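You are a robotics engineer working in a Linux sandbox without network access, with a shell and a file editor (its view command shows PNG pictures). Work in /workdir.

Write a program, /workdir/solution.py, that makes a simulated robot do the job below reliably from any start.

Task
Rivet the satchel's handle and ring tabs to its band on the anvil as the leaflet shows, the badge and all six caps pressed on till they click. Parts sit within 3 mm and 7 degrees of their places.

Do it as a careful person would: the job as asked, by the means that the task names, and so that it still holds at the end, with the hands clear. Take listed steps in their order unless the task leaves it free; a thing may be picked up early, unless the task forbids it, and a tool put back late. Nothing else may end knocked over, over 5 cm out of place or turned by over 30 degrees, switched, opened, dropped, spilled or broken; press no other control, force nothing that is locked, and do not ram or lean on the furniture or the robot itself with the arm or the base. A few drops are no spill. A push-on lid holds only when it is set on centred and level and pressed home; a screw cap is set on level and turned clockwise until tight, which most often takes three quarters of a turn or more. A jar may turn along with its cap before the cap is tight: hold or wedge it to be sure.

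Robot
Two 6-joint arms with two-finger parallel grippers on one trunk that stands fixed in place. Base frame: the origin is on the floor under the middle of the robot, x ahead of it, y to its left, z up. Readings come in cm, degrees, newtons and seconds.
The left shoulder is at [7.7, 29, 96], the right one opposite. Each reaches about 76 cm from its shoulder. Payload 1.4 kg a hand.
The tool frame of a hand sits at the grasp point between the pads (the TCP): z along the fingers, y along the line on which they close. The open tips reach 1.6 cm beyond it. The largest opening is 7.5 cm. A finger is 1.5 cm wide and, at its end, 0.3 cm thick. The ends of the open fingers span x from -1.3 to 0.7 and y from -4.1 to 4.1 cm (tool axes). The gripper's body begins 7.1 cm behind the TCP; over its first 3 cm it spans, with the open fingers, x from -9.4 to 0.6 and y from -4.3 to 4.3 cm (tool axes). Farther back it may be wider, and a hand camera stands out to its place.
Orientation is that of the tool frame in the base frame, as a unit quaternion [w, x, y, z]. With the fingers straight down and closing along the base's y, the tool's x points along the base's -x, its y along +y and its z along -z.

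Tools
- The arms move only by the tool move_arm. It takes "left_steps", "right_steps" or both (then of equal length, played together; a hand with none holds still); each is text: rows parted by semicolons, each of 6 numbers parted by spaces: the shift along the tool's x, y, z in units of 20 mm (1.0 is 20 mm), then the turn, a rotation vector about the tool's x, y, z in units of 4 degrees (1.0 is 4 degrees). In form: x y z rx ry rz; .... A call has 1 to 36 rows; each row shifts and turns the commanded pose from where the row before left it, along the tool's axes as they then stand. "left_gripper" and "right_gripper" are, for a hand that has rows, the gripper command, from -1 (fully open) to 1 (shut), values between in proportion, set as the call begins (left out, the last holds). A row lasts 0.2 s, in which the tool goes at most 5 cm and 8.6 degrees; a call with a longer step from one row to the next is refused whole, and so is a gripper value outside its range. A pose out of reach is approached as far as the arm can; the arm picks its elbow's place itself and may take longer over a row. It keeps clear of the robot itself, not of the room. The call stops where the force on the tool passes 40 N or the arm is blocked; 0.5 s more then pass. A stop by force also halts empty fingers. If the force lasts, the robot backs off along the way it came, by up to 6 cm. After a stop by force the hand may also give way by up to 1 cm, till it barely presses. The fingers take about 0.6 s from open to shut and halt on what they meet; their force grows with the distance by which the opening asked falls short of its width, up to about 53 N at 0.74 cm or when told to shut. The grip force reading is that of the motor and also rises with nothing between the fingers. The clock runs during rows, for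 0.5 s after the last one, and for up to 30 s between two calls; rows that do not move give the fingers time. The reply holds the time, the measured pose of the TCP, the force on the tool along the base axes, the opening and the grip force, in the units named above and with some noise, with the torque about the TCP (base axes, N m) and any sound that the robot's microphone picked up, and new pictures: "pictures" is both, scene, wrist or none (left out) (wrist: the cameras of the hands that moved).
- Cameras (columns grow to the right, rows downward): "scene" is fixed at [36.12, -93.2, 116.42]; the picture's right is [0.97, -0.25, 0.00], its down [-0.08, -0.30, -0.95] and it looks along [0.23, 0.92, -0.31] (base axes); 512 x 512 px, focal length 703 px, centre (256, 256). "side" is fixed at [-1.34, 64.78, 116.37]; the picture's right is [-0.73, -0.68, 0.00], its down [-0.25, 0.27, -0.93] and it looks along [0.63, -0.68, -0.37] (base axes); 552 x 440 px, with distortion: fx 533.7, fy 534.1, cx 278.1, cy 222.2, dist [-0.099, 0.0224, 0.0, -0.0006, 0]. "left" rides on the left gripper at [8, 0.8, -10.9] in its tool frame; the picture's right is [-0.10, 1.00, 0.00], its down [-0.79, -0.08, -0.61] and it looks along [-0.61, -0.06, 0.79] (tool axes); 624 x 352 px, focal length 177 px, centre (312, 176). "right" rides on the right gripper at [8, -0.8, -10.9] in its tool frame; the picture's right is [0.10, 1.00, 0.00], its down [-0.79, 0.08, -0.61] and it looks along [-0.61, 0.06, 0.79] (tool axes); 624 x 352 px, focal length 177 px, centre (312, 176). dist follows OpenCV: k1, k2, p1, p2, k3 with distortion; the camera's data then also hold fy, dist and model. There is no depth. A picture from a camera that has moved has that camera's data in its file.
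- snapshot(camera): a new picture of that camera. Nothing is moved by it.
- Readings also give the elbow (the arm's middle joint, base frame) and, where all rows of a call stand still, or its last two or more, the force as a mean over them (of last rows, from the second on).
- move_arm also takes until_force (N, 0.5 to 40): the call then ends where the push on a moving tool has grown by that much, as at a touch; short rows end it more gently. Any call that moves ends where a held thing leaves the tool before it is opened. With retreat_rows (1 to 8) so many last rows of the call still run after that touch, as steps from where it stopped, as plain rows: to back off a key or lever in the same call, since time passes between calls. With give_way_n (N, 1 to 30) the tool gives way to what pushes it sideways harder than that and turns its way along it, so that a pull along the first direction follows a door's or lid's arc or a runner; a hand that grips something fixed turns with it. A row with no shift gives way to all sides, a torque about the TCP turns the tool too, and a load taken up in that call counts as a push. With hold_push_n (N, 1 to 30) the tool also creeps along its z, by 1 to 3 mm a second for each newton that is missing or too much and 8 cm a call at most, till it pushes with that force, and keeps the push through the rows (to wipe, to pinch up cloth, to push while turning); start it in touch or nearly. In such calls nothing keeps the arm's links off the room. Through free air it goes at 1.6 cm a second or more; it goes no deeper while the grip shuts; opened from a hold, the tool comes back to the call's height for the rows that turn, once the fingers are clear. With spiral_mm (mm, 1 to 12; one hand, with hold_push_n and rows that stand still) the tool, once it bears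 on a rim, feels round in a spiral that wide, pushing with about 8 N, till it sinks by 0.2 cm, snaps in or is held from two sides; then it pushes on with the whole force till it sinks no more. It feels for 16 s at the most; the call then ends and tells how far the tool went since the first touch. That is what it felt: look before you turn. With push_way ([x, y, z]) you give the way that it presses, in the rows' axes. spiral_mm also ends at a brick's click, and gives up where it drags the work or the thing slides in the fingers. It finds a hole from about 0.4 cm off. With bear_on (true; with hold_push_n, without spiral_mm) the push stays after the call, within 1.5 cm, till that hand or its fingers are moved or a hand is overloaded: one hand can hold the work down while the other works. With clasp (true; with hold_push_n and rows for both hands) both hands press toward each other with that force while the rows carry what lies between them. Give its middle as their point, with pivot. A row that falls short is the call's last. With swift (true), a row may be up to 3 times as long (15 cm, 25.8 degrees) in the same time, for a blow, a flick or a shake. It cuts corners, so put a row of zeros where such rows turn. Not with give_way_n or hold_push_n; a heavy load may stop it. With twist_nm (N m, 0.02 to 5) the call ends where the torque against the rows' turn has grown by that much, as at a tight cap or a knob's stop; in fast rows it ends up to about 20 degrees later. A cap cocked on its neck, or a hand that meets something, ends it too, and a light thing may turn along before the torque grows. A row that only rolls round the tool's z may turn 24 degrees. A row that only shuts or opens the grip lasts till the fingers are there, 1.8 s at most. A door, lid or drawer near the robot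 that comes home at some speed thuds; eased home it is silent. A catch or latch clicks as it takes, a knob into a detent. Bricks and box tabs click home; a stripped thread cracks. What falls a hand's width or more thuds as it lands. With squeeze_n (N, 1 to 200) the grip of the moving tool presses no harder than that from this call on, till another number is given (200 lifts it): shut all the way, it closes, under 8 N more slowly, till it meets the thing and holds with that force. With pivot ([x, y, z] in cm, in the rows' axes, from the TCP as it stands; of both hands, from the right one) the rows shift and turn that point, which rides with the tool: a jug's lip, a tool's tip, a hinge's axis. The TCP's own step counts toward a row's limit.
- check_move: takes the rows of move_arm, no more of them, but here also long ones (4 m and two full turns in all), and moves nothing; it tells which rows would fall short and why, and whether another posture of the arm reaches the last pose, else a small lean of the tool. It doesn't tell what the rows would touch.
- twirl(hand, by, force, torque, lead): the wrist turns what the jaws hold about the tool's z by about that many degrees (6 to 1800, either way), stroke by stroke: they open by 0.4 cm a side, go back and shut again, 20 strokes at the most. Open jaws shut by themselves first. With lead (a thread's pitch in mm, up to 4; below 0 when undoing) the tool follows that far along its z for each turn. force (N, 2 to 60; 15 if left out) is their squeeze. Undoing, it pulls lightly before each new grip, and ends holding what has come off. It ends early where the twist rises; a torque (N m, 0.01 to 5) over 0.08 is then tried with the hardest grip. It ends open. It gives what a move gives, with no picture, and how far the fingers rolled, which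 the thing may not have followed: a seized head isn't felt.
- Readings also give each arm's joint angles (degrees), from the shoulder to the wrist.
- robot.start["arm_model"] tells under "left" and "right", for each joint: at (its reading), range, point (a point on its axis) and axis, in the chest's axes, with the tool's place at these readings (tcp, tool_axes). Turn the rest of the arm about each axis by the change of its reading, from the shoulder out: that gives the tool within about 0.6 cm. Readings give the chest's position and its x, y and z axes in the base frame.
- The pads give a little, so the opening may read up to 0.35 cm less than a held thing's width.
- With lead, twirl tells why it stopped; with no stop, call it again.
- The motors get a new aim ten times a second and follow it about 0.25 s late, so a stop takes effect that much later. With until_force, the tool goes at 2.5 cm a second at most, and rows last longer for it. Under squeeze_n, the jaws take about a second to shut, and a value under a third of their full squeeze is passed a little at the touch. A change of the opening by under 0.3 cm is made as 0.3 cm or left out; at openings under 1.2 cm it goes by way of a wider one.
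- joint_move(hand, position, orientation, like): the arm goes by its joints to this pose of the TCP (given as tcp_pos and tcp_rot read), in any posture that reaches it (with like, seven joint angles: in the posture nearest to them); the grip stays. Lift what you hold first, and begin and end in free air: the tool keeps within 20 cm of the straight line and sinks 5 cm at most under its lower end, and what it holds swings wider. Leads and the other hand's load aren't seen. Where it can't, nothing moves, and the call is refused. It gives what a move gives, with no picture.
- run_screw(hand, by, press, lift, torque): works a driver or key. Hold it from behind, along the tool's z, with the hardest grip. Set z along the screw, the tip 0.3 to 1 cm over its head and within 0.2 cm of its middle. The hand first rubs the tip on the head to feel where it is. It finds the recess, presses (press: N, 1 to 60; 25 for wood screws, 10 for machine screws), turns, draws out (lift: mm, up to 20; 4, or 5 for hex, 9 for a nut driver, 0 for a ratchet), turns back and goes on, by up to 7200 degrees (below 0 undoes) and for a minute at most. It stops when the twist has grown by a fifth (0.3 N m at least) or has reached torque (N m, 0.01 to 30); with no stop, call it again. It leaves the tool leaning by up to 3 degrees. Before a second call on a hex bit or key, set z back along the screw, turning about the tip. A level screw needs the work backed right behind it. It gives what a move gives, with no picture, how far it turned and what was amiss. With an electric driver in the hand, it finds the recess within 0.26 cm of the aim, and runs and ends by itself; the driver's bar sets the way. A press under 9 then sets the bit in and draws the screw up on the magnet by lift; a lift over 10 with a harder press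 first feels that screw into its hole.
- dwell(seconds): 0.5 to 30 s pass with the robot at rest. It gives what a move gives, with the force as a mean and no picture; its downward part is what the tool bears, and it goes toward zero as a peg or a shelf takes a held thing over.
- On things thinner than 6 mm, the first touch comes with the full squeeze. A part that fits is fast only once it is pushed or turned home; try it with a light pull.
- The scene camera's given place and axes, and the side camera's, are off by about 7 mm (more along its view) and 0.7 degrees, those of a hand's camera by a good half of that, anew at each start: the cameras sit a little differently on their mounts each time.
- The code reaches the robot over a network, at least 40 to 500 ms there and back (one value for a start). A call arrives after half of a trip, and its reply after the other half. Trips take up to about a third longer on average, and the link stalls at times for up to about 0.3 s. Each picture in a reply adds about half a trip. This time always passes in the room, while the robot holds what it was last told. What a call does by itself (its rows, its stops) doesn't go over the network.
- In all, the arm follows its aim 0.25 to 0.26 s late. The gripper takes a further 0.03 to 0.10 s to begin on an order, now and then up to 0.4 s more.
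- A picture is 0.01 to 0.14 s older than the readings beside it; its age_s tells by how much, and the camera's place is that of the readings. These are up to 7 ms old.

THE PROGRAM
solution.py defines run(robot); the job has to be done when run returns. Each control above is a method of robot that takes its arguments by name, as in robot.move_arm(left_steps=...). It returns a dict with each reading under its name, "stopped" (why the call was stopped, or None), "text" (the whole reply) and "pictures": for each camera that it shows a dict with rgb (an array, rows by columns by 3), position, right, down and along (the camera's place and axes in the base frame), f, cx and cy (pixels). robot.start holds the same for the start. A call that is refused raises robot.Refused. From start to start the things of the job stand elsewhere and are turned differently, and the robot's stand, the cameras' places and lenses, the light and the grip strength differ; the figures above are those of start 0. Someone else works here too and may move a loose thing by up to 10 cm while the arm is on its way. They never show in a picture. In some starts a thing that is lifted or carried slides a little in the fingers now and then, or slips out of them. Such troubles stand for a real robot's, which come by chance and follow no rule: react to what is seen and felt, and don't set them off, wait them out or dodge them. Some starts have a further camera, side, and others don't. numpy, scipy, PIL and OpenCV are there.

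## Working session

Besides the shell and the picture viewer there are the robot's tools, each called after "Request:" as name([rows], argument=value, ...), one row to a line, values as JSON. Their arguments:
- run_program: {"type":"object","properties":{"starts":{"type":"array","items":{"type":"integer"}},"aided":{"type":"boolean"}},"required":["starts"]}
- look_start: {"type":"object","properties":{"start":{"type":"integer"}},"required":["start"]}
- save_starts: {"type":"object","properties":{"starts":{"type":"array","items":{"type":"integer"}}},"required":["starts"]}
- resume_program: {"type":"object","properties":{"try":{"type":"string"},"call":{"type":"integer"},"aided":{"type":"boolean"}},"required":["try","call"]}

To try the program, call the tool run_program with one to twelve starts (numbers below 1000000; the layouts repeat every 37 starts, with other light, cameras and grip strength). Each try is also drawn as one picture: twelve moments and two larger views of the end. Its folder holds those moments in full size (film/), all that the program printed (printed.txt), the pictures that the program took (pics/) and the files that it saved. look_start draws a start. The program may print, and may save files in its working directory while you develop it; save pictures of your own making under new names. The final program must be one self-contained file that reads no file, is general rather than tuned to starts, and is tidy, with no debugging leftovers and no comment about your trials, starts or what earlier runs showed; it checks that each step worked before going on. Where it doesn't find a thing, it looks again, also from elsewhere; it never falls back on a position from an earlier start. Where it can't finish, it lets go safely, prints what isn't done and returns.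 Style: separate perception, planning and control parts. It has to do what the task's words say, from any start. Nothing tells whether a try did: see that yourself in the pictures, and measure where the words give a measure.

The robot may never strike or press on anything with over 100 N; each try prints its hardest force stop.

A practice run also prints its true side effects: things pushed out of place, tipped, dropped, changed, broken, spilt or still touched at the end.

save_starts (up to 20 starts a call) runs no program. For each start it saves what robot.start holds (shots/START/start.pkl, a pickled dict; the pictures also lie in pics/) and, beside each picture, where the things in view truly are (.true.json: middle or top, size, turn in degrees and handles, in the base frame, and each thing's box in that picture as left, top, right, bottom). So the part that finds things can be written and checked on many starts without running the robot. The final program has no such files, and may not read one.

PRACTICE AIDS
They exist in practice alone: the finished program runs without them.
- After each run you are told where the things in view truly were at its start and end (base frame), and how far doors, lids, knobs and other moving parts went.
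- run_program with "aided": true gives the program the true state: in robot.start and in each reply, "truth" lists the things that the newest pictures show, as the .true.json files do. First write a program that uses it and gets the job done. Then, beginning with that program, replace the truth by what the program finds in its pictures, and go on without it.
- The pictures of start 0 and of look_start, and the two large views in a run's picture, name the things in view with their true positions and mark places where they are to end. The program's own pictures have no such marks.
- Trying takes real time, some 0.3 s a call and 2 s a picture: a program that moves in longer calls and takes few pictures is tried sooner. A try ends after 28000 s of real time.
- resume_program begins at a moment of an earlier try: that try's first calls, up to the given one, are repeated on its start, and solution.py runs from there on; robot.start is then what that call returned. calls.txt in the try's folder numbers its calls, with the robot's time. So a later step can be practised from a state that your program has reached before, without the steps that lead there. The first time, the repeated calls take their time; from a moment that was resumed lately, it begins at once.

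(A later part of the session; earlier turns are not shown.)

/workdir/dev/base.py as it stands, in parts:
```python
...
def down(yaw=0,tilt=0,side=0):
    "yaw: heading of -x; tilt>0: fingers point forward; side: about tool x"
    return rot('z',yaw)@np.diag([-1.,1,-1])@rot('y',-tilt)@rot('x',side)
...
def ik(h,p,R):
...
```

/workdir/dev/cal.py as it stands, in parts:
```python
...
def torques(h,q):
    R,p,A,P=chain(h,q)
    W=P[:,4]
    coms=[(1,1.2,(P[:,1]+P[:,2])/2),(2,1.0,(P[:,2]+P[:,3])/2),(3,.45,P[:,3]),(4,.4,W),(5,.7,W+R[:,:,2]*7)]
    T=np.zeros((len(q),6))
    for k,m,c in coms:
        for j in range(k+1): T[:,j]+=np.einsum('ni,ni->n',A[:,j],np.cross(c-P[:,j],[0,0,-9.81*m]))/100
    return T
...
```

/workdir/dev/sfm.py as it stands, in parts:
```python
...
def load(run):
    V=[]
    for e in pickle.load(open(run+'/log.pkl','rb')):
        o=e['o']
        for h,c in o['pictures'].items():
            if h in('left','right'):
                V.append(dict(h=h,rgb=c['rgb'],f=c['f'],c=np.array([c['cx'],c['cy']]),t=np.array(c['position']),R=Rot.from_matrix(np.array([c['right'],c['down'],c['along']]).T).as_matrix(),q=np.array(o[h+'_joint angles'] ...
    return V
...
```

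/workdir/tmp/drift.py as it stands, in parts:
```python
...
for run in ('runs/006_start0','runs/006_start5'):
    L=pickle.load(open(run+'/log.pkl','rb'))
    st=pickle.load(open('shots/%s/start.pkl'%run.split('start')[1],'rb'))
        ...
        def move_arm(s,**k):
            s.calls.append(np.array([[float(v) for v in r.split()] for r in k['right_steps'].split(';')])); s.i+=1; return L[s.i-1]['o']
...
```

View /workdir/tmp/a.png

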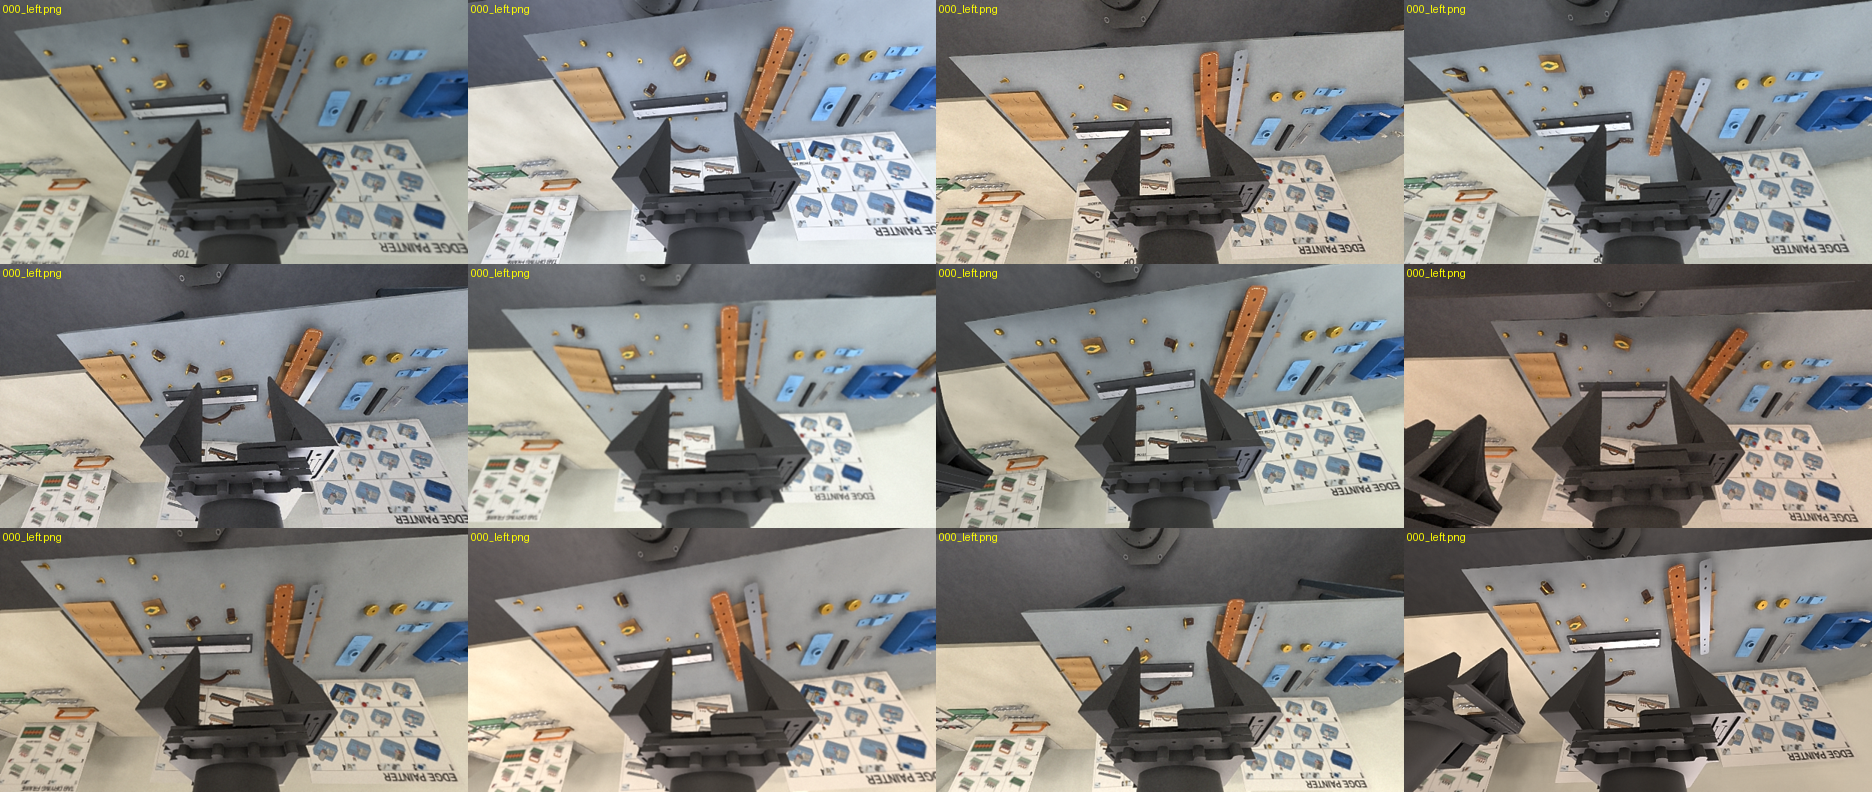

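```bash
mkdir -p /workdir/src; cd /workdir; cat > src/10_geometry.py <<'E'
"""Rivets a satchel's handle and ring tabs to its band on the anvil.

The file has four parts: geometry, perception, planning and control; the job at the end ties
them together. Lengths are in cm, angles in degrees, and poses are 4 x 4 matrices.
"""
import itertools

import cv2
import numpy as np
from scipy.spatial.transform import Rotation

# =============================================================================================
# Geometry
# =============================================================================================

X, Y, Z = np.eye(3)


def norm(v):
    return np.linalg.norm(v, axis=-1)


def unit(v):
    return v / np.maximum(norm(v), 1e-12)[..., None]


def wrap(angle, period=360.0):
    return (angle + period / 2) % period - period / 2


def heading(v):
    return np.degrees(np.arctan2(v[1], v[0]))


def angle_between(a, b):
    return np.degrees(np.arctan2(norm(np.cross(a, b)), np.dot(a, b)))


def pose(place=(0, 0, 0), turn=(0, 0, 0)):
    """The pose with this origin and this rotation vector."""
    matrix = np.eye(4)
    matrix[:3, :3] = cv2.Rodrigues(np.radians(np.asarray(turn, float)))[0]
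    matrix[:3, 3] = place
    return matrix


def frame(place, x, y, z):
    matrix = np.eye(4)
    matrix[:3] = np.column_stack([x, y, z, place])
    return matrix


def inverse(matrix):
    result = np.eye(4)
    result[:3, :3] = matrix[:3, :3].T
    result[:3, 3] = -matrix[:3, 3] @ matrix[:3, :3]
    return result


def apply(matrix, points):
    return np.asarray(points) @ matrix[:3, :3].T + matrix[:3, 3]


def turn_of(matrix):
    return Rotation.from_matrix(matrix[..., :3, :3]).as_rotvec(degrees=True)


def shifted(matrix, shift):
    return pose(shift) @ matrix


def nudged(matrix, twist):
    """The pose shifted by twist[:3] and turned about its own origin by twist[3:], in outer axes."""
    result = pose(turn=twist[3:]) @ matrix
    result[:3, 3] = matrix[:3, 3] + twist[:3]
    return result


def twist_between(start, end):
    """The twist that nudges start to end."""
    return np.r_[end[:3, 3] - start[:3, 3], turn_of(end @ inverse(start))]


def pointing(place, yaw, tilt=0.0, lean=0.0):
    """A tool pose with the fingers down, tilted towards the heading yaw and leaning sideways."""
    return (pose(place, yaw * Z) @ pose(turn=(180 - tilt) * Y) @ pose(turn=lean * X))


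class Kinematics:
    """The joints of one arm, as its readings describe them."""

    LIMITS = np.array([[-148, 173], [-88, 118], [14, 175], [-88, 88], [2, 178], [-118, 118]])
    SHOULDER, UPPER_ARM, FOREARM, WRIST, FLANGE = 2.0, 26.4, (24.5, 6.0), 7.4, (4.4, 16.63)

    def __init__(self, hand, chest):
        self.sign = 1 if hand == "right" else -1
        self.base = np.asarray(chest) + [6.0, -30.0 * self.sign, 0]

    def chain(self, joints):
        """The tool's pose, and each joint's axis and a point on it."""
        links = [((0, 0, 0), self.sign * Z, 0), (self.SHOULDER * X, Y, 0),
                 (self.UPPER_ARM * Z, Y, 90), ((self.FOREARM[0], 0, self.FOREARM[1]), Y, 90),
                 (-self.WRIST * Z, -self.sign * X, 90), ((0, 0, 0), -self.sign * Z, 0)]
        link, axes, points = pose(self.base), [], []
        for (offset, axis, zero), angle in zip(links, joints):
            link = link @ pose(offset, axis * (angle - zero))
            axes.append(link[:3, :3] @ axis)
            points.append(link[:3, 3])
        tool = link @ pose((-self.FLANGE[0], 0, -self.FLANGE[1]), 180 * Y)
        return tool, np.array(axes), np.array(points)

    def tool(self, joints):
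        return self.chain(joints)[0]

    def joints(self, tool):
        """The joint angles for a tool pose; with the arm stretched out if it is too far."""
        x, _, z, place = tool[:3].T
        wrist = place - self.FLANGE[0] * x - self.FLANGE[1] * z - self.base
        swing = np.arctan2(wrist[1], wrist[0])
        out = np.array([np.cos(swing), np.sin(swing), 0])
        pitch = np.arctan2(z @ out, z[2]) % (2 * np.pi)
        lean = np.arcsin(np.clip(z[1] * out[0] - z[0] * out[1], -1, 1))
        back = np.cos(pitch) * out - np.sin(pitch) * Z
        roll = np.arctan2(np.linalg.det([back, x, z]), back @ x)
        u = wrist @ out - self.SHOULDER - self.WRIST * np.sin(pitch)
        v = wrist[2] - self.WRIST * np.cos(pitch)
        a, b = self.UPPER_ARM, np.hypot(*self.FOREARM)
        bend = np.arccos(np.clip((u * u + v * v - a * a - b * b) / (2 * a * b), -1, 1))
        lift = np.arctan2(u, v) - np.arctan2(b * np.sin(bend), a + b * np.cos(bend))
        elbow = bend + np.arctan2(self.FOREARM[1], self.FOREARM[0])
        return np.degrees([self.sign * swing, lift, elbow, pitch - lift - elbow,
                           np.pi / 2 - self.sign * lean, self.sign * roll])

    def margin(self, joints):
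        """How far the nearest joint is from its limit."""
        return min(np.min(joints - self.LIMITS[:, 0]), np.min(self.LIMITS[:, 1] - joints))

    def loads(self, joints):
        """The torque of the arm's own weight on each joint, in N m."""
        tool, axes, points = self.chain(joints)
        masses = np.array([0, 1.2, 1.0, 0.45, 0.4, 0.7])
        centres = np.array([points[0], points[1:3].mean(0), points[2:4].mean(0), points[3],
                            points[4], points[4] + 7 * tool[:3, 2]])
        beyond = np.triu(np.ones((6, 6))) * masses
        levers = beyond @ centres - beyond.sum(1)[:, None] * points
        return 0.0981 * (axes[:, 1] * levers[:, 0] - axes[:, 0] * levers[:, 1])
E
cat > dev/harness.py <<'E'

# ---- dev harness ----
import pickle as _pk, os as _os, time as _time, traceback as _tb
class Recorder:
    def __init__(s, robot):
        s.r = robot; s.start = robot.start; s.Refused = robot.Refused; s.log = [('start', {}, s.slim(robot.start))]
    def slim(s, o):
        o = dict(o); o['pictures'] = {k: dict(v, rgb=cv2.imencode('.png', v['rgb'])[1]) for k, v in o.get('pictures', {}).items()}
        return o
    def __getattr__(s, name):
        if name.startswith('__'): raise AttributeError(name)
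        f = getattr(s.r, name)
        def call(**k):
            try: o = f(**k)
            except s.Refused as e:
                s.log.append((name, k, {'refused': str(e)})); raise
            s.log.append((name, k, s.slim(o))); return o
        return call
    def save(s): _pk.dump(s.log, open('log.pkl', 'wb'))
E
cat > tmp/t.py <<'E'
exec(open('src/10_geometry.py').read())
import sys; sys.path.insert(0,'dev'); import base,cal,time
for h in('left','right'):
    K=Kinematics(h,[-.02,0,96.01]); T=pointing([40,-5,80],20,15,10); q=K.joints(T)
    print(q,base.ik(h,T[:3,3],base.down(20,15,10)),abs(K.tool(q)-T).max(),K.loads(q),cal.torques(h,q[None]))
t=time.time()
for i in range(1000):K.joints(T)
print(time.time()-t);t=time.time()
for i in range(1000):K.loads(q)
print(time.time()-t)
E
python tmp/t.py
```

```text
[44.333 46.354 81.13  36.842 98.889 61.787] [44.333 46.354 81.13  36.842 98.889 61.787] 6.217248937900877e-15 [ 0.    10.891  4.988  0.344 -0.072  0.   ] [[ 0.    10.891  4.988  0.344 -0.072  0.   ]]
[ 39.991  41.175  90.1    38.001 104.497  19.943] [ 39.991  41.175  90.099  38.002 104.497  19.943] 1.2434497875801753e-14 [ 0.    10.105  4.734  0.235 -0.118 -0.   ] [[ 0.    10.105  4.734  0.235 -0.118 -0.   ]]
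0.03363752365112305
0.11045074462890625
```

```bash
cd /workdir; cat > dev/explore.py <<'E'

class XArm:
    def __init__(s, robot, hand):
        s.robot=robot; s.hand=hand; s.kin=Kinematics(hand, robot.start['chest position']); s.read(robot.start); s.aim=s.reading.copy()
    def read(s,o):
        s.o=o; w,x,y,z=o[s.hand+'_tcp_rot']; s.reading=pose(o[s.hand+'_tcp_pos'],Rotation.from_quat([x,y,z,w]).as_rotvec(degrees=True))
    def row(s,T):
        d=inverse(s.aim)@T; sh=d[:3,3].round(2); tu=turn_of(d).round(2); s.aim=s.aim@pose(sh,tu)
        return ' '.join('%g'%v for v in np.r_[sh/2,tu/4])
    def send(s,way,grip=None,**k):
        if grip is not None: k[s.hand+'_gripper']=grip
        o=s.robot.move_arm(**{s.hand+'_steps':';'.join(s.row(T) for T in way)},**k); s.read(o)
        if o['stopped'] or 'reach' in o['text']: print('!!',o['stopped'],[l for l in o['text'].split('\n') if 'reach' in l]); s.aim=s.reading.copy()
        return o
    def swing(s,T,hold=2,**k):
        a,b=s.kin.joints(s.aim),s.kin.joints(T)
        if s.kin.margin(b)<1: print('skip',T[:3,3],b.round()); return
        tw=twist_between(s.aim,T); n=int(max(norm(tw[:3])/3.5,norm(tw[3:])/6.5,abs(b-a).max()/6))+1
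        return s.send([s.kin.tool(a+(b-a)*(i+1)/n) for i in range(n)]+[T]*hold,**k)
E
cat > dev/survey1.py <<'E'

TOUR={'right':[(30,-20,96,20,0,0),(40,-10,92,10,0,0),(48,-13,89,20,14,0),(42,-10,87,70,5,0),(42,-27,88,80,5,0),(36,-18,90,30,0,24),(36,-16,89,20,0,-24),(38,-14,88,-45,0,0),(25,-12,88,0,-8,0),(27,-28,88,-10,0,0)],
      'left':[(30,18,96,-20,0,0),(40,10,92,-10,0,0),(48,13,89,-20,14,0),(42,10,87,-70,5,0),(44,29,88,-70,5,0),(36,18,90,-30,0,-24),(36,16,89,-20,0,24),(38,20,88,45,0,0),(25,12,88,0,-8,0),(29,32,88,10,0,0)]}
def run(robot):
    robot=Recorder(robot)
    A={h:XArm(robot,h) for h in('left','right')}
    A['left'].swing(pointing((24,42,98),20))
    for h in('right','left'):
        for x,y,z,*r in TOUR[h]: A[h].swing(pointing((x,y,z),*r),pictures='wrist')
        A[h].swing(pointing((24,42*-A[h].kin.sign,98),20*-A[h].kin.sign))
    robot.save()
E
cat src/10_geometry.py dev/harness.py dev/explore.py dev/survey1.py > solution.py; python - <<'E'
exec(open('/workdir/solution.py').read())
for h in TOUR:
    K=Kinematics(h,[0,0,96])
    for x,y,z,*r in TOUR[h]: q=K.joints(pointing((x,y,z),*r)); print(h,q.round(),round(K.margin(q)))
    print(K.joints(pointing((24,42*-K.sign,98),20*-K.sign)))
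E
```

```text
right [ 22.   7. 102.  71.  90.   2.] 17
right [28. 38. 67. 75. 90. 18.] 13
right [22. 39. 71. 55. 90.  2.] 33
right [ 32.  38.  78.  60.  87. -38.] 28
right [  9.  24.  98.  57.  85. -71.] 31
right [ 33.  24.  98.  60. 114.   4.] 28
right [14. 27. 95. 61. 66. -6.] 27
right [20. 26. 96. 58. 90. 65.] 30
right [ 35.  16. 112.  59.  85.  35.] 29
right [  3.   1. 127.  52.  90.  13.] 36
[-31.38838559  -2.80623552 107.33557935  75.47065617  90.
 -11.38838559]
left [ 26.   9. 100.  72.  90.   6.] 16
left [28. 38. 67. 75. 90. 18.] 13
left [22. 39. 71. 55. 90.  2.] 33
left [ 32.  38.  78.  60.  87. -38.] 28
left [  6.  29.  91.  58.  85. -64.] 30
left [ 33.  24.  98.  60. 114.   4.] 28
left [14. 27. 95. 61. 66. -6.] 27
left [ 11.  22. 101.  57.  90.  56.] 31
left [ 35.  16. 112.  59.  85.  35.] 29
left [ -6.   5. 122.  52.  90.   4.] 36
[-31.38838559  -2.80623552 107.33557935  75.47065617  90.
 -11.38838559]
```

Request:
run_program(starts=[0,1,2,3,4,5,8,14,17,22,28,35], aided=true)

```text
start 0: the program ran to its end; ended at 66 s after 23 calls; force stops 0; side effects: none; picture: runs/009_start0/film.png
truly, at the start (base frame, cm): stiffening strip middle [53.3, 29.8, 76.1], turned 10.0 degrees; leather band middle [54.5, 23.2, 76.2], turned 10.0 degrees; rivet post middle [62.4, -20.1, 74.8], turned 134.0 degrees; rivet post middle [44.4, -18.9, 74.8], turned -88.0 degrees; rivet post middle [56.7, -24.3, 74.4], turned -106.0 degrees; rivet post middle [60.8, -13.7, 74.8], turned -179.0 degrees; rivet post middle [34.7, -8.2, 74.8], turned 99.0 degrees; rivet post middle [66.5, -17.4, 74.8], turned -147.0 degrees; leather handle middle [69.7, 3.1, 76.7], turned 72.0 degrees; ring tab middle [39.9, 12.7, 75.5], turned -160.0 degrees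; ring tab middle [57.7, 5.5, 75.5], turned 96.0 degrees; rivet cap middle [69.0, -24.1, 74.5], turned -178.0 degrees; rivet cap middle [48.4, 8.0, 74.6], turned -87.0 degrees; rivet cap middle [33.7, -24.8, 74.5], turned -141.0 degrees; rivet cap middle [47.6, 2.9, 74.5], turned 72.0 degrees; rivet cap middle [61.2, -6.9, 74.5], turned -24.0 degrees
truly, at the end (base frame, cm): stiffening strip middle [53.3, 29.8, 76.1], turned 10.0 degrees; leather band middle [54.5, 23.2, 76.2], turned 10.0 degrees; rivet post middle [62.4, -20.1, 74.8], turned 134.0 degrees; rivet post middle [44.4, -18.9, 74.8], turned -88.0 degrees; rivet post middle [56.7, -24.3, 74.4], turned -106.0 degrees; rivet post middle [60.8, -13.7, 74.8], turned -179.0 degrees; rivet post middle [34.7, -8.2, 74.8], turned 99.0 degrees; rivet post middle [66.5, -17.4, 74.8], turned -147.0 degrees; leather handle middle [69.7, 3.1, 76.7], turned 72.0 degrees; ring tab middle [39.9, 12.7, 75.5], turned -160.0 degrees; ring tab middle [57.7, 5.5, 75.5], turned 96.0 degrees; rivet cap middle [69.0, -24.1, 74.5], turned -178.0 degrees; rivet cap middle [48.4, 8.0, 74.6], turned -87.0 degrees; rivet cap middle [33.7, -24.8, 74.5], turned -141.0 degrees; rivet cap middle [47.6, 2.9, 74.5], turned 72.0 degrees; rivet cap middle [61.2, -6.9, 74.5], turned -24.0 degrees

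start 1: the program ran to its end; ended at 71 s after 23 calls; force stops 0; side effects: none; picture: runs/009_start1/film.png
truly, at the start (base frame, cm): stiffening strip middle [39.6, 39.3, 76.1], turned -16.0 degrees; leather band middle [37.7, 32.9, 76.2], turned -16.0 degrees; rivet post middle [28.6, -3.8, 74.8], turned -11.0 degrees; rivet post middle [57.0, -7.9, 74.8], turned -157.0 degrees; rivet post middle [40.7, -0.2, 75.6], turned 157.0 degrees; rivet post middle [30.0, -8.4, 74.8], turned 174.0 degrees; rivet post middle [42.1, -17.5, 76.0], turned -40.0 degrees; rivet post middle [33.2, -22.5, 74.8], turned 103.0 degrees; leather handle middle [53.7, 6.5, 76.7], turned -79.0 degrees; ring tab middle [28.2, 14.6, 75.5], turned 175.0 degrees; ring tab middle [36.6, 18.2, 75.5], turned -143.0 degrees; rivet cap middle [55.5, -13.6, 74.5], turned -126.0 degrees; rivet cap middle [25.2, 1.6, 74.5], turned -20.0 degrees; rivet cap middle [25.8, -19.1, 74.5], turned 176.0 degrees; rivet cap middle [36.2, -3.9, 74.6], turned -112.0 degrees; rivet cap middle [50.3, -13.1, 74.5], turned 94.0 degrees
truly, at the end (base frame, cm): stiffening strip middle [39.6, 39.3, 76.1], turned -16.0 degrees; leather band middle [37.7, 32.9, 76.2], turned -16.0 degrees; rivet post middle [28.6, -3.8, 74.8], turned -11.0 degrees; rivet post middle [57.0, -7.9, 74.8], turned -157.0 degrees; rivet post middle [40.7, -0.2, 75.6], turned 157.0 degrees; rivet post middle [30.0, -8.4, 74.8], turned 174.0 degrees; rivet post middle [42.1, -17.5, 76.0], turned -40.0 degrees; rivet post middle [33.2, -22.5, 74.8], turned 103.0 degrees; leather handle middle [53.7, 6.5, 76.7], turned -79.0 degrees; ring tab middle [28.2, 14.6, 75.5], turned 175.0 degrees; ring tab middle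 [36.6, 18.2, 75.5], turned -143.0 degrees; rivet cap middle [55.5, -13.6, 74.5], turned -126.0 degrees; rivet cap middle [25.2, 1.6, 74.5], turned -20.0 degrees; rivet cap middle [25.8, -19.1, 74.5], turned 176.0 degrees; rivet cap middle [36.2, -3.9, 74.6], turned -112.0 degrees; rivet cap middle [50.3, -13.1, 74.5], turned 94.0 degrees

start 2: the program ran to its end; ended at 66 s after 23 calls; force stops 0; side effects: none; picture: runs/009_start2/film.png
truly, at the start (base frame, cm): stiffening strip middle [52.0, 33.8, 76.1], turned -11.0 degrees; leather band middle [50.8, 27.2, 76.2], turned -11.0 degrees; rivet post middle [28.2, -23.4, 74.8], turned 49.0 degrees; rivet post middle [39.4, 8.6, 74.8], turned 150.0 degrees; rivet post middle [57.7, -5.7, 74.8], turned -100.0 degrees; rivet post middle [36.3, -7.2, 74.4], turned -166.0 degrees; rivet post middle [37.1, 11.9, 74.8], turned 11.0 degrees; rivet post middle [56.4, -12.5, 74.8], turned -6.0 degrees; leather handle middle [59.9, 9.1, 76.7], turned 99.0 degrees; ring tab middle [44.4, 45.1, 75.5], turned 173.0 degrees; ring tab middle [30.3, 1.9, 75.5], turned -156.0 degrees; rivet cap middle [63.5, -15.2, 74.5], turned 33.0 degrees; rivet cap middle [39.4, 15.5, 74.5], turned 86.0 degrees; rivet cap middle [39.4, -3.7, 74.5], turned -141.0 degrees; rivet cap middle [29.1, -18.8, 74.5], turned -139.0 degrees; rivet cap middle [53.2, 15.8, 74.5], turned 25.0 degrees
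truly, at the end (base frame, cm): stiffening strip middle [52.0, 33.8, 76.1], turned -11.0 degrees; leather band middle [50.8, 27.2, 76.2], turned -11.0 degrees; rivet post middle [28.2, -23.4, 74.8], turned 49.0 degrees; rivet post middle [39.4, 8.6, 74.8], turned 150.0 degrees; rivet post middle [57.7, -5.7, 74.8], turned -100.0 degrees; rivet post middle [36.3, -7.2, 74.4], turned -166.0 degrees; rivet post middle [37.1, 11.9, 74.8], turned 11.0 degrees; rivet post middle [56.4, -12.5, 74.8], turned -6.0 degrees; leather handle middle [59.9, 9.1, 76.7], turned 99.0 degrees; ring tab middle [44.4, 45.1, 75.5], turned 173.0 degrees; ring tab middle [30.3, 1.9, 75.5], turned -156.0 degrees; rivet cap middle [63.5, -15.2, 74.5], turned 33.0 degrees; rivet cap middle [39.4, 15.5, 74.5], turned 86.0 degrees; rivet cap middle [39.4, -3.7, 74.5], turned -141.0 degrees; rivet cap middle [29.1, -18.8, 74.5], turned -139.0 degrees; rivet cap middle [53.2, 15.8, 74.5], turned 25.0 degrees

start 3: the program ran to its end; ended at 63 s after 23 calls; force stops 0; side effects: none; picture: runs/009_start3/film.png
truly, at the start (base frame, cm): stiffening strip middle [48.4, 37.7, 76.1], turned -6.0 degrees; leather band middle [47.7, 31.0, 76.2], turned -6.0 degrees; rivet post middle [35.2, 5.2, 74.8], turned -50.0 degrees; rivet post middle [52.8, -17.9, 74.8], turned 135.0 degrees; rivet post middle [45.5, -13.8, 76.0], turned -56.0 degrees; rivet post middle [31.9, 18.6, 74.8], turned 95.0 degrees; rivet post middle [41.0, 2.4, 74.8], turned 20.0 degrees; rivet post middle [41.4, -1.2, 74.8], turned -60.0 degrees; leather handle middle [64.1, -4.8, 76.7], turned 89.0 degrees; ring tab middle [28.3, -9.7, 75.5], turned 38.0 degrees; ring tab middle [42.6, 19.5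, 75.5], turned 164.0 degrees; rivet cap middle [55.7, 7.2, 74.5], turned 13.0 degrees; rivet cap middle [34.7, -4.2, 74.5], turned 111.0 degrees; rivet cap middle [45.0, -1.6, 75.3], turned -74.0 degrees; rivet cap middle [58.9, 10.4, 74.5], turned -16.0 degrees; rivet cap middle [30.2, -17.2, 74.5], turned 115.0 degrees
truly, at the end (base frame, cm): stiffening strip middle [48.4, 37.7, 76.1], turned -6.0 degrees; leather band middle [47.7, 31.0, 76.2], turned -6.0 degrees; rivet post middle [35.2, 5.2, 74.8], turned -50.0 degrees; rivet post middle [52.8, -17.9, 74.8], turned 135.0 degrees; rivet post middle [45.5, -13.8, 76.0], turned -56.0 degrees; rivet post middle [31.9, 18.6, 74.8], turned 95.0 degrees; rivet post middle [41.0, 2.4, 74.8], turned 20.0 degrees; rivet post middle [41.4, -1.2, 74.8], turned -60.0 degrees; leather handle middle [64.1, -4.8, 76.7], turned 89.0 degrees; ring tab middle [28.3, -9.7, 75.5], turned 38.0 degrees; ring tab middle [42.6, 19.5, 75.5], turned 164.0 degrees; rivet cap middle [55.7, 7.2, 74.5], turned 13.0 degrees; rivet cap middle [34.7, -4.2, 74.5], turned 111.0 degrees; rivet cap middle [45.0, -1.6, 75.3], turned -74.0 degrees; rivet cap middle [58.9, 10.4, 74.5], turned -16.0 degrees; rivet cap middle [30.2, -17.2, 74.5], turned 115.0 degrees

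start 4: the program ran to its end; ended at 61 s after 23 calls; force stops 0; side effects: none; picture: runs/009_start4/film.png
truly, at the start (base frame, cm): stiffening strip middle [47.9, 24.6, 76.1], turned -12.0 degrees; leather band middle [46.5, 18.0, 76.2], turned -12.0 degrees; rivet post middle [32.1, -9.2, 74.8], turned 42.0 degrees; rivet post middle [53.7, -29.2, 74.8], turned 164.0 degrees; rivet post middle [58.3, -28.6, 74.8], turned 136.0 degrees; rivet post middle [43.7, -26.7, 76.0], turned 90.0 degrees; rivet post middle [28.6, -22.9, 74.8], turned -14.0 degrees; rivet post middle [50.6, -26.6, 74.8], turned 11.0 degrees; leather handle middle [60.0, -12.8, 76.7], turned 90.0 degrees; ring tab middle [30.5, -31.5, 75.5], turned 86.0 degrees; ring tab middle [36.1, 8.5, 75.5], turned -14.0 degrees; rivet cap middle [40.2, -21.5, 74.5], turned -1.0 degrees; rivet cap middle [54.4, -13.8, 74.5], turned -117.0 degrees; rivet cap middle [34.0, -14.3, 74.5], turned 100.0 degrees; rivet cap middle [52.9, -23.0, 74.5], turned -72.0 degrees; rivet cap middle [37.5, -17.2, 74.5], turned 142.0 degrees
truly, at the end (base frame, cm): stiffening strip middle [47.9, 24.6, 76.1], turned -12.0 degrees; leather band middle [46.5, 18.0, 76.2], turned -12.0 degrees; rivet post middle [32.1, -9.2, 74.8], turned 42.0 degrees; rivet post middle [53.7, -29.2, 74.8], turned 164.0 degrees; rivet post middle [58.3, -28.6, 74.8], turned 136.0 degrees; rivet post middle [43.7, -26.7, 76.0], turned 90.0 degrees; rivet post middle [28.6, -22.9, 74.8], turned -14.0 degrees; rivet post middle [50.6, -26.6, 74.8], turned 11.0 degrees; leather handle middle [60.0, -12.8, 76.7], turned 90.0 degrees; ring tab middle [30.5, -31.5, 75.5], turned 86.0 degrees; ring tab middle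 [36.1, 8.5, 75.5], turned -14.0 degrees; rivet cap middle [40.2, -21.5, 74.5], turned -1.0 degrees; rivet cap middle [54.4, -13.8, 74.5], turned -117.0 degrees; rivet cap middle [34.0, -14.3, 74.5], turned 100.0 degrees; rivet cap middle [52.9, -23.0, 74.5], turned -72.0 degrees; rivet cap middle [37.5, -17.2, 74.5], turned 142.0 degrees

start 5: the program ran to its end; ended at 67 s after 23 calls; force stops 0; side effects: none; picture: runs/009_start5/film.png
truly, at the start (base frame, cm): stiffening strip middle [59.6, 30.1, 76.1], turned -20.0 degrees; leather band middle [57.4, 23.8, 76.2], turned -20.0 degrees; rivet post middle [45.5, -27.7, 74.8], turned 73.0 degrees; rivet post middle [47.8, -9.4, 74.8], turned -14.0 degrees; rivet post middle [56.7, -28.1, 74.8], turned 173.0 degrees; rivet post middle [37.7, 8.2, 74.8], turned -122.0 degrees; rivet post middle [39.7, -21.3, 74.8], turned -47.0 degrees; rivet post middle [47.6, 5.7, 74.8], turned 75.0 degrees; leather handle middle [71.3, 4.9, 76.7], turned 102.0 degrees; ring tab middle [43.1, 7.3, 75.5], turned 167.0 degrees; ring tab middle [63.1, 0.4, 75.5], turned 175.0 degrees; rivet cap middle [40.7, -2.9, 74.5], turned -161.0 degrees; rivet cap middle [41.2, -9.6, 74.5], turned -24.0 degrees; rivet cap middle [65.2, -5.9, 74.5], turned -150.0 degrees; rivet cap middle [67.7, -19.9, 74.5], turned -91.0 degrees; rivet cap middle [50.5, -6.4, 74.5], turned 154.0 degrees
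truly, at the end (base frame, cm): stiffening strip middle [59.6, 30.1, 76.1], turned -20.0 degrees; leather band middle [57.4, 23.8, 76.2], turned -20.0 degrees; rivet post middle [45.5, -27.7, 74.8], turned 73.0 degrees; rivet post middle [47.8, -9.4, 74.8], turned -14.0 degrees; rivet post middle [56.7, -28.1, 74.8], turned 173.0 degrees; rivet post middle [37.7, 8.2, 74.8], turned -122.0 degrees; rivet post middle [39.7, -21.3, 74.8], turned -47.0 degrees; rivet post middle [47.6, 5.7, 74.8], turned 75.0 degrees; leather handle middle [71.3, 4.9, 76.7], turned 102.0 degrees; ring tab middle [43.1, 7.3, 75.5], turned 167.0 degrees; ring tab middle [63.1, 0.4, 75.5], turned 175.0 degrees; rivet cap middle [40.7, -2.9, 74.5], turned -161.0 degrees; rivet cap middle [41.2, -9.6, 74.5], turned -24.0 degrees; rivet cap middle [65.2, -5.9, 74.5], turned -150.0 degrees; rivet cap middle [67.7, -19.9, 74.5], turned -91.0 degrees; rivet cap middle [50.5, -6.4, 74.5], turned 154.0 degrees

start 8: the program ran to its end; ended at 69 s after 23 calls; force stops 0; side effects: none; picture: runs/009_start8/film.png
truly, at the start (base frame, cm): stiffening strip middle [41.2, 42.5, 76.1], turned 18.0 degrees; leather band middle [43.2, 36.2, 76.2], turned 18.0 degrees; rivet post middle [25.9, 22.7, 74.8], turned -76.0 degrees; rivet post middle [25.0, 18.3, 74.8], turned 177.0 degrees; rivet post middle [40.4, 3.0, 75.6], turned 4.0 degrees; rivet post middle [29.0, 2.8, 74.8], turned 132.0 degrees; rivet post middle [32.8, -17.8, 74.8], turned 112.0 degrees; rivet post middle [41.0, -1.5, 74.8], turned -51.0 degrees; leather handle middle [53.3, -1.9, 76.7], turned -74.0 degrees; ring tab middle [31.8, 18.2, 75.5], turned -43.0 degrees; ring tab middle [31.7,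 26.0, 75.5], turned 101.0 degrees; rivet cap middle [53.5, -15.4, 74.5], turned -5.0 degrees; rivet cap middle [45.3, 20.4, 75.3], turned -103.0 degrees; rivet cap middle [47.2, 5.7, 74.5], turned 103.0 degrees; rivet cap middle [54.4, 13.3, 74.5], turned 153.0 degrees; rivet cap middle [26.1, 9.0, 74.5], turned -162.0 degrees
truly, at the end (base frame, cm): stiffening strip middle [41.2, 42.5, 76.1], turned 18.0 degrees; leather band middle [43.2, 36.2, 76.2], turned 18.0 degrees; rivet post middle [25.9, 22.7, 74.8], turned -76.0 degrees; rivet post middle [25.0, 18.3, 74.8], turned 177.0 degrees; rivet post middle [40.4, 3.0, 75.6], turned 4.0 degrees; rivet post middle [29.0, 2.8, 74.8], turned 132.0 degrees; rivet post middle [32.8, -17.8, 74.8], turned 112.0 degrees; rivet post middle [41.0, -1.5, 74.8], turned -51.0 degrees; leather handle middle [53.3, -1.9, 76.7], turned -74.0 degrees; ring tab middle [31.8, 18.2, 75.5], turned -43.0 degrees; ring tab middle [31.7, 26.0, 75.5], turned 101.0 degrees; rivet cap middle [53.5, -15.4, 74.5], turned -5.0 degrees; rivet cap middle [45.3, 20.4, 75.3], turned -103.0 degrees; rivet cap middle [47.2, 5.7, 74.5], turned 103.0 degrees; rivet cap middle [54.4, 13.3, 74.5], turned 153.0 degrees; rivet cap middle [26.1, 9.0, 74.5], turned -162.0 degrees

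start 14: the program ran to its end; ended at 62 s after 23 calls; force stops 0; side effects: none; picture: runs/009_start14/film.png
truly, at the start (base frame, cm): stiffening strip middle [50.4, 38.4, 76.1], turned -14.0 degrees; leather band middle [48.7, 31.9, 76.2], turned -14.0 degrees; rivet post middle [36.5, 14.9, 74.8], turned 69.0 degrees; rivet post middle [47.5, -2.7, 74.8], turned 107.0 degrees; rivet post middle [36.1, -13.7, 74.8], turned 177.0 degrees; rivet post middle [34.7, -6.5, 74.8], turned -138.0 degrees; rivet post middle [37.7, -8.7, 74.8], turned 9.0 degrees; rivet post middle [48.5, 4.5, 74.8], turned 120.0 degrees; leather handle middle [59.4, 8.9, 76.7], turned -83.0 degrees; ring tab middle [38.3, -1.9, 75.5], turned 132.0 degrees; ring tab middle [42.6, 5.8, 75.5], turned -120.0 degrees; rivet cap middle [67.0, -16.8, 74.5], turned -40.0 degrees; rivet cap middle [59.3, -12.4, 74.5], turned -99.0 degrees; rivet cap middle [50.1, 11.6, 75.3], turned 173.0 degrees; rivet cap middle [65.8, 9.5, 74.5], turned -81.0 degrees; rivet cap middle [42.4, -13.3, 75.7], turned 35.0 degrees
truly, at the end (base frame, cm): stiffening strip middle [50.4, 38.4, 76.1], turned -14.0 degrees; leather band middle [48.7, 31.9, 76.2], turned -14.0 degrees; rivet post middle [36.5, 14.9, 74.8], turned 69.0 degrees; rivet post middle [47.5, -2.7, 74.8], turned 107.0 degrees; rivet post middle [36.1, -13.7, 74.8], turned 177.0 degrees; rivet post middle [34.7, -6.5, 74.8], turned -138.0 degrees; rivet post middle [37.7, -8.7, 74.8], turned 9.0 degrees; rivet post middle [48.5, 4.5, 74.8], turned 120.0 degrees; leather handle middle [59.4, 8.9, 76.7], turned -83.0 degrees; ring tab middle [38.3, -1.9, 75.5], turned 132.0 degrees; ring tab middle [42.6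, 5.8, 75.5], turned -120.0 degrees; rivet cap middle [67.0, -16.8, 74.5], turned -40.0 degrees; rivet cap middle [59.3, -12.4, 74.5], turned -99.0 degrees; rivet cap middle [50.1, 11.6, 75.3], turned 173.0 degrees; rivet cap middle [65.8, 9.5, 74.5], turned -81.0 degrees; rivet cap middle [42.4, -13.3, 75.7], turned 35.0 degrees

start 17: the program ran to its end; ended at 60 s after 23 calls; force stops 0; side effects: none; picture: runs/009_start17/film.png
truly, at the start (base frame, cm): stiffening strip middle [39.9, 38.2, 76.1], turned 5.0 degrees; leather band middle [40.5, 31.5, 76.2], turned 5.0 degrees; rivet post middle [31.5, -14.4, 74.8], turned 85.0 degrees; rivet post middle [37.4, 9.1, 74.8], turned -166.0 degrees; rivet post middle [59.8, -12.8, 74.8], turned 41.0 degrees; rivet post middle [51.5, -6.4, 74.8], turned -36.0 degrees; rivet post middle [45.5, -11.3, 76.0], turned 73.0 degrees; rivet post middle [28.1, 8.1, 74.8], turned -85.0 degrees; leather handle middle [62.9, 4.9, 76.7], turned 87.0 degrees; ring tab middle [53.3, 11.9, 75.5], turned 35.0 degrees; ring tab middle [30.8, -8.1, 75.5], turned 64.0 degrees; rivet cap middle [33.2, 11.9, 74.5], turned -18.0 degrees; rivet cap middle [30.6, 19.9, 74.5], turned -114.0 degrees; rivet cap middle [41.6, -0.9, 74.5], turned -8.0 degrees; rivet cap middle [58.0, -21.2, 74.5], turned 21.0 degrees; rivet cap middle [55.3, 18.8, 74.5], turned -175.0 degrees
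truly, at the end (base frame, cm): stiffening strip middle [39.9, 38.2, 76.1], turned 5.0 degrees; leather band middle [40.5, 31.5, 76.2], turned 5.0 degrees; rivet post middle [31.5, -14.4, 74.8], turned 85.0 degrees; rivet post middle [37.4, 9.1, 74.8], turned -166.0 degrees; rivet post middle [59.8, -12.8, 74.8], turned 41.0 degrees; rivet post middle [51.5, -6.4, 74.8], turned -36.0 degrees; rivet post middle [45.5, -11.3, 76.0], turned 73.0 degrees; rivet post middle [28.1, 8.1, 74.8], turned -85.0 degrees; leather handle middle [62.9, 4.9, 76.7], turned 87.0 degrees; ring tab middle [53.3, 11.9, 75.5], turned 35.0 degrees; ring tab middle [30.8, -8.1, 75.5], turned 64.0 degrees; rivet cap middle [33.2, 11.9, 74.5], turned -18.0 degrees; rivet cap middle [30.6, 19.9, 74.5], turned -114.0 degrees; rivet cap middle [41.6, -0.9, 74.5], turned -8.0 degrees; rivet cap middle [58.0, -21.2, 74.5], turned 21.0 degrees; rivet cap middle [55.3, 18.8, 74.5], turned -175.0 degrees

start 22: the program ran to its end; ended at 62 s after 23 calls; force stops 0; side effects: none; picture: runs/009_start22/film.png
truly, at the start (base frame, cm): stiffening strip middle [46.1, 31.9, 76.1], turned 6.0 degrees; leather band middle [46.7, 25.2, 76.2], turned 6.0 degrees; rivet post middle [39.7, -13.9, 74.8], turned -135.0 degrees; rivet post middle [26.9, -22.7, 74.8], turned 138.0 degrees; rivet post middle [30.3, -1.7, 74.8], turned 26.0 degrees; rivet post middle [31.1, -6.8, 74.8], turned -151.0 degrees; rivet post middle [43.2, -28.4, 76.0], turned -4.0 degrees; rivet post middle [41.2, -4.0, 74.8], turned -114.0 degrees; leather handle middle [56.9, -13.0, 76.7], turned 65.0 degrees; ring tab middle [57.8, 2.2, 75.5], turned 135.0 degrees; ring tab middle [57.8, 9.6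, 75.5], turned -151.0 degrees; rivet cap middle [38.3, -10.3, 74.5], turned 161.0 degrees; rivet cap middle [36.4, 7.5, 74.5], turned -66.0 degrees; rivet cap middle [30.3, -17.0, 74.5], turned 65.0 degrees; rivet cap middle [51.4, -28.5, 74.5], turned 74.0 degrees; rivet cap middle [31.2, -23.3, 74.5], turned 45.0 degrees
truly, at the end (base frame, cm): stiffening strip middle [46.1, 31.9, 76.1], turned 6.0 degrees; leather band middle [46.7, 25.2, 76.2], turned 6.0 degrees; rivet post middle [39.7, -13.9, 74.8], turned -135.0 degrees; rivet post middle [26.9, -22.7, 74.8], turned 138.0 degrees; rivet post middle [30.3, -1.7, 74.8], turned 26.0 degrees; rivet post middle [31.1, -6.8, 74.8], turned -151.0 degrees; rivet post middle [41.2, -4.0, 74.8], turned -114.0 degrees; leather handle middle [56.9, -13.0, 76.7], turned 65.0 degrees; ring tab middle [57.8, 2.2, 75.5], turned 135.0 degrees; ring tab middle [57.8, 9.6, 75.5], turned -151.0 degrees; rivet cap middle [38.3, -10.3, 74.5], turned 161.0 degrees; rivet cap middle [36.4, 7.5, 74.5], turned -66.0 degrees; rivet cap middle [30.3, -17.0, 74.5], turned 65.0 degrees; rivet cap middle [51.4, -28.5, 74.5], turned 74.0 degrees; rivet cap middle [31.2, -23.3, 74.5], turned 45.0 degrees; rivet cap middle [36.1, -1.0, 74.5], turned -47.0 degrees

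start 28: the program ran to its end; ended at 70 s after 23 calls; force stops 0; side effects: none; picture: runs/009_start28/film.png
truly, at the start (base frame, cm): stiffening strip middle [52.5, 27.4, 76.1], turned -18.0 degrees; leather band middle [50.4, 21.0, 76.2], turned -18.0 degrees; rivet post middle [64.1, -16.1, 74.8], turned -119.0 degrees; rivet post middle [46.3, -4.2, 74.8], turned -172.0 degrees; rivet post middle [60.7, -31.7, 74.8], turned 122.0 degrees; rivet post middle [53.0, -18.0, 74.8], turned 154.0 degrees; rivet post middle [37.4, -27.1, 74.4], turned -124.0 degrees; rivet post middle [61.5, -22.1, 74.8], turned 54.0 degrees; leather handle middle [66.8, -1.8, 76.7], turned 84.0 degrees; ring tab middle [60.0, 6.5, 75.5], turned -109.0 degrees; ring tab middle [44.9, 5.0, 75.5], turned -79.0 degrees; rivet cap middle [60.1, -6.1, 74.5], turned 23.0 degrees; rivet cap middle [46.9, -17.1, 74.5], turned 157.0 degrees; rivet cap middle [59.7, -14.9, 74.5], turned 176.0 degrees; rivet cap middle [34.9, -17.0, 74.5], turned 176.0 degrees; rivet cap middle [33.6, -8.3, 74.5], turned -92.0 degrees
truly, at the end (base frame, cm): stiffening strip middle [52.5, 27.4, 76.1], turned -18.0 degrees; leather band middle [50.4, 21.0, 76.2], turned -18.0 degrees; rivet post middle [64.1, -16.1, 74.8], turned -119.0 degrees; rivet post middle [46.3, -4.2, 74.8], turned -172.0 degrees; rivet post middle [60.7, -31.7, 74.8], turned 122.0 degrees; rivet post middle [53.0, -18.0, 74.8], turned 154.0 degrees; rivet post middle [37.4, -27.1, 74.4], turned -124.0 degrees; rivet post middle [61.5, -22.1, 74.8], turned 54.0 degrees; leather handle middle [66.8, -1.8, 76.7], turned 84.0 degrees; ring tab middle [60.0, 6.5, 75.5], turned -109.0 degrees; ring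 tab middle [44.9, 5.0, 75.5], turned -79.0 degrees; rivet cap middle [60.1, -6.1, 74.5], turned 23.0 degrees; rivet cap middle [46.9, -17.1, 74.5], turned 157.0 degrees; rivet cap middle [59.7, -14.9, 74.5], turned 176.0 degrees; rivet cap middle [34.9, -17.0, 74.5], turned 176.0 degrees; rivet cap middle [33.6, -8.3, 74.5], turned -92.0 degrees

start 35: the program ran to its end; ended at 66 s after 23 calls; force stops 0; side effects: none; picture: runs/009_start35/film.png
truly, at the start (base frame, cm): stiffening strip middle [41.3, 22.6, 76.1], turned 16.0 degrees; leather band middle [43.2, 16.2, 76.2], turned 16.0 degrees; rivet post middle [53.0, -10.7, 74.4], turned 105.0 degrees; rivet post middle [37.9, -8.9, 74.8], turned 131.0 degrees; rivet post middle [51.3, -33.4, 74.8], turned 23.0 degrees; rivet post middle [63.4, -16.5, 74.8], turned 16.0 degrees; rivet post middle [46.6, -31.5, 76.0], turned 123.0 degrees; rivet post middle [44.9, -22.5, 74.4], turned -20.0 degrees; leather handle middle [55.3, -17.4, 76.7], turned 92.0 degrees; ring tab middle [53.7, 2.7, 75.5], turned 5.0 degrees; ring tab middle [64.4, -21.0, 75.5], turned -95.0 degrees; rivet cap middle [29.1, -5.6, 74.5], turned -40.0 degrees; rivet cap middle [56.8, -2.7, 74.5], turned -102.0 degrees; rivet cap middle [62.0, -33.0, 74.5], turned -22.0 degrees; rivet cap middle [61.0, -0.3, 74.5], turned 132.0 degrees; rivet cap middle [28.8, -21.6, 74.5], turned 62.0 degrees
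truly, at the end (base frame, cm): stiffening strip middle [41.3, 22.6, 76.1], turned 16.0 degrees; leather band middle [43.2, 16.2, 76.2], turned 16.0 degrees; rivet post middle [53.0, -10.7, 74.4], turned 105.0 degrees; rivet post middle [37.9, -8.9, 74.8], turned 131.0 degrees; rivet post middle [51.3, -33.4, 74.8], turned 23.0 degrees; rivet post middle [63.4, -16.5, 74.8], turned 16.0 degrees; rivet post middle [46.6, -31.5, 76.0], turned 123.0 degrees; rivet post middle [44.9, -22.5, 74.4], turned -20.0 degrees; leather handle middle [55.3, -17.4, 76.7], turned 92.0 degrees; ring tab middle [53.7, 2.7, 75.5], turned 5.0 degrees; ring tab middle [64.4, -21.0, 75.5], turned -95.0 degrees; rivet cap middle [29.1, -5.6, 74.5], turned -40.0 degrees; rivet cap middle [56.8, -2.7, 74.5], turned -102.0 degrees; rivet cap middle [62.0, -33.0, 74.5], turned -22.0 degrees; rivet cap middle [61.0, -0.3, 74.5], turned 132.0 degrees; rivet cap middle [28.8, -21.6, 74.5], turned 62.0 degrees
```

```bash
cd /workdir
cat > dev/util.py <<'E'
import pickle, cv2, numpy as np, glob, json, os, sys, time
np.set_printoptions(precision=3,suppress=True,linewidth=170)
def loadlog(run):
    L=pickle.load(open(run+'/log.pkl','rb'))
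    for n,k,o in L:
        for p in o.get('pictures',{}).values(): p['rgb']=cv2.imdecode(p['rgb'],1)
    return L
def tile(ims,cols):
    h=max(i.shape[0] for i in ims); w=max(i.shape[1] for i in ims)
    ims=[np.pad(i if i.ndim==3 else np.dstack([i]*3),((0,h-i.shape[0]+1),(0,w-i.shape[1]+1),(0,0))) for i in ims]
    ims+=[np.zeros_like(ims[0])]*(-len(ims)%cols)
    return np.vstack([np.hstack(ims[i:i+cols]) for i in range(0,len(ims),cols)])
def out(im,f='tmp/a.png'): cv2.imwrite('/workdir/'+f,im[...,::-1] if im.ndim==3 else im)
def u8(a,lo=0,hi=1): return np.clip((a-lo)/(hi-lo)*255,0,255).astype(np.uint8)
def zoom(im,s): return cv2.resize(im,None,fx=s,fy=s,interpolation=cv2.INTER_CUBIC)
def label(im,t): im=np.ascontiguousarray(im); cv2.putText(im,str(t),(2,11),0,.4,(255,255,0),1); return im
E
python - <<'E'
import sys; sys.path.insert(0,'dev')
from util import *
ims=[]
for k in (1,3,14,17,22,35):
    L=loadlog('runs/009_start%d'%k); im=L[3][2]['pictures']['right']['rgb']
    f=im.astype(np.float32)
    # table white balance
    r,g,b=f[...,0],f[...,1],f[...,2]
    m=(b>g*.97)&(g>70)&(b<g*1.25)&(r<g*1.05); m[150:]=0
    t=np.median(f[m],0); f=f/t; r,g,b=f[...,0],f[...,1],f[...,2]
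    gold=(g-b)/(g+b+.1)
    print(k,t)
    ims+=[im[:230,60:560],u8(gold,0,.6)[:230,60:560],u8(g-b-.45*np.maximum(r-g,0)*1.0,-.1,.5)[:230,60:560]]
out(tile(ims,3))
E
```

```text
1 [106. 113. 117.]
3 [138. 140. 150.]
14 [ 89.  91. 100.]
17 [170. 178. 188.]
22 [143. 151. 159.]
35 [137. 142. 149.]
```

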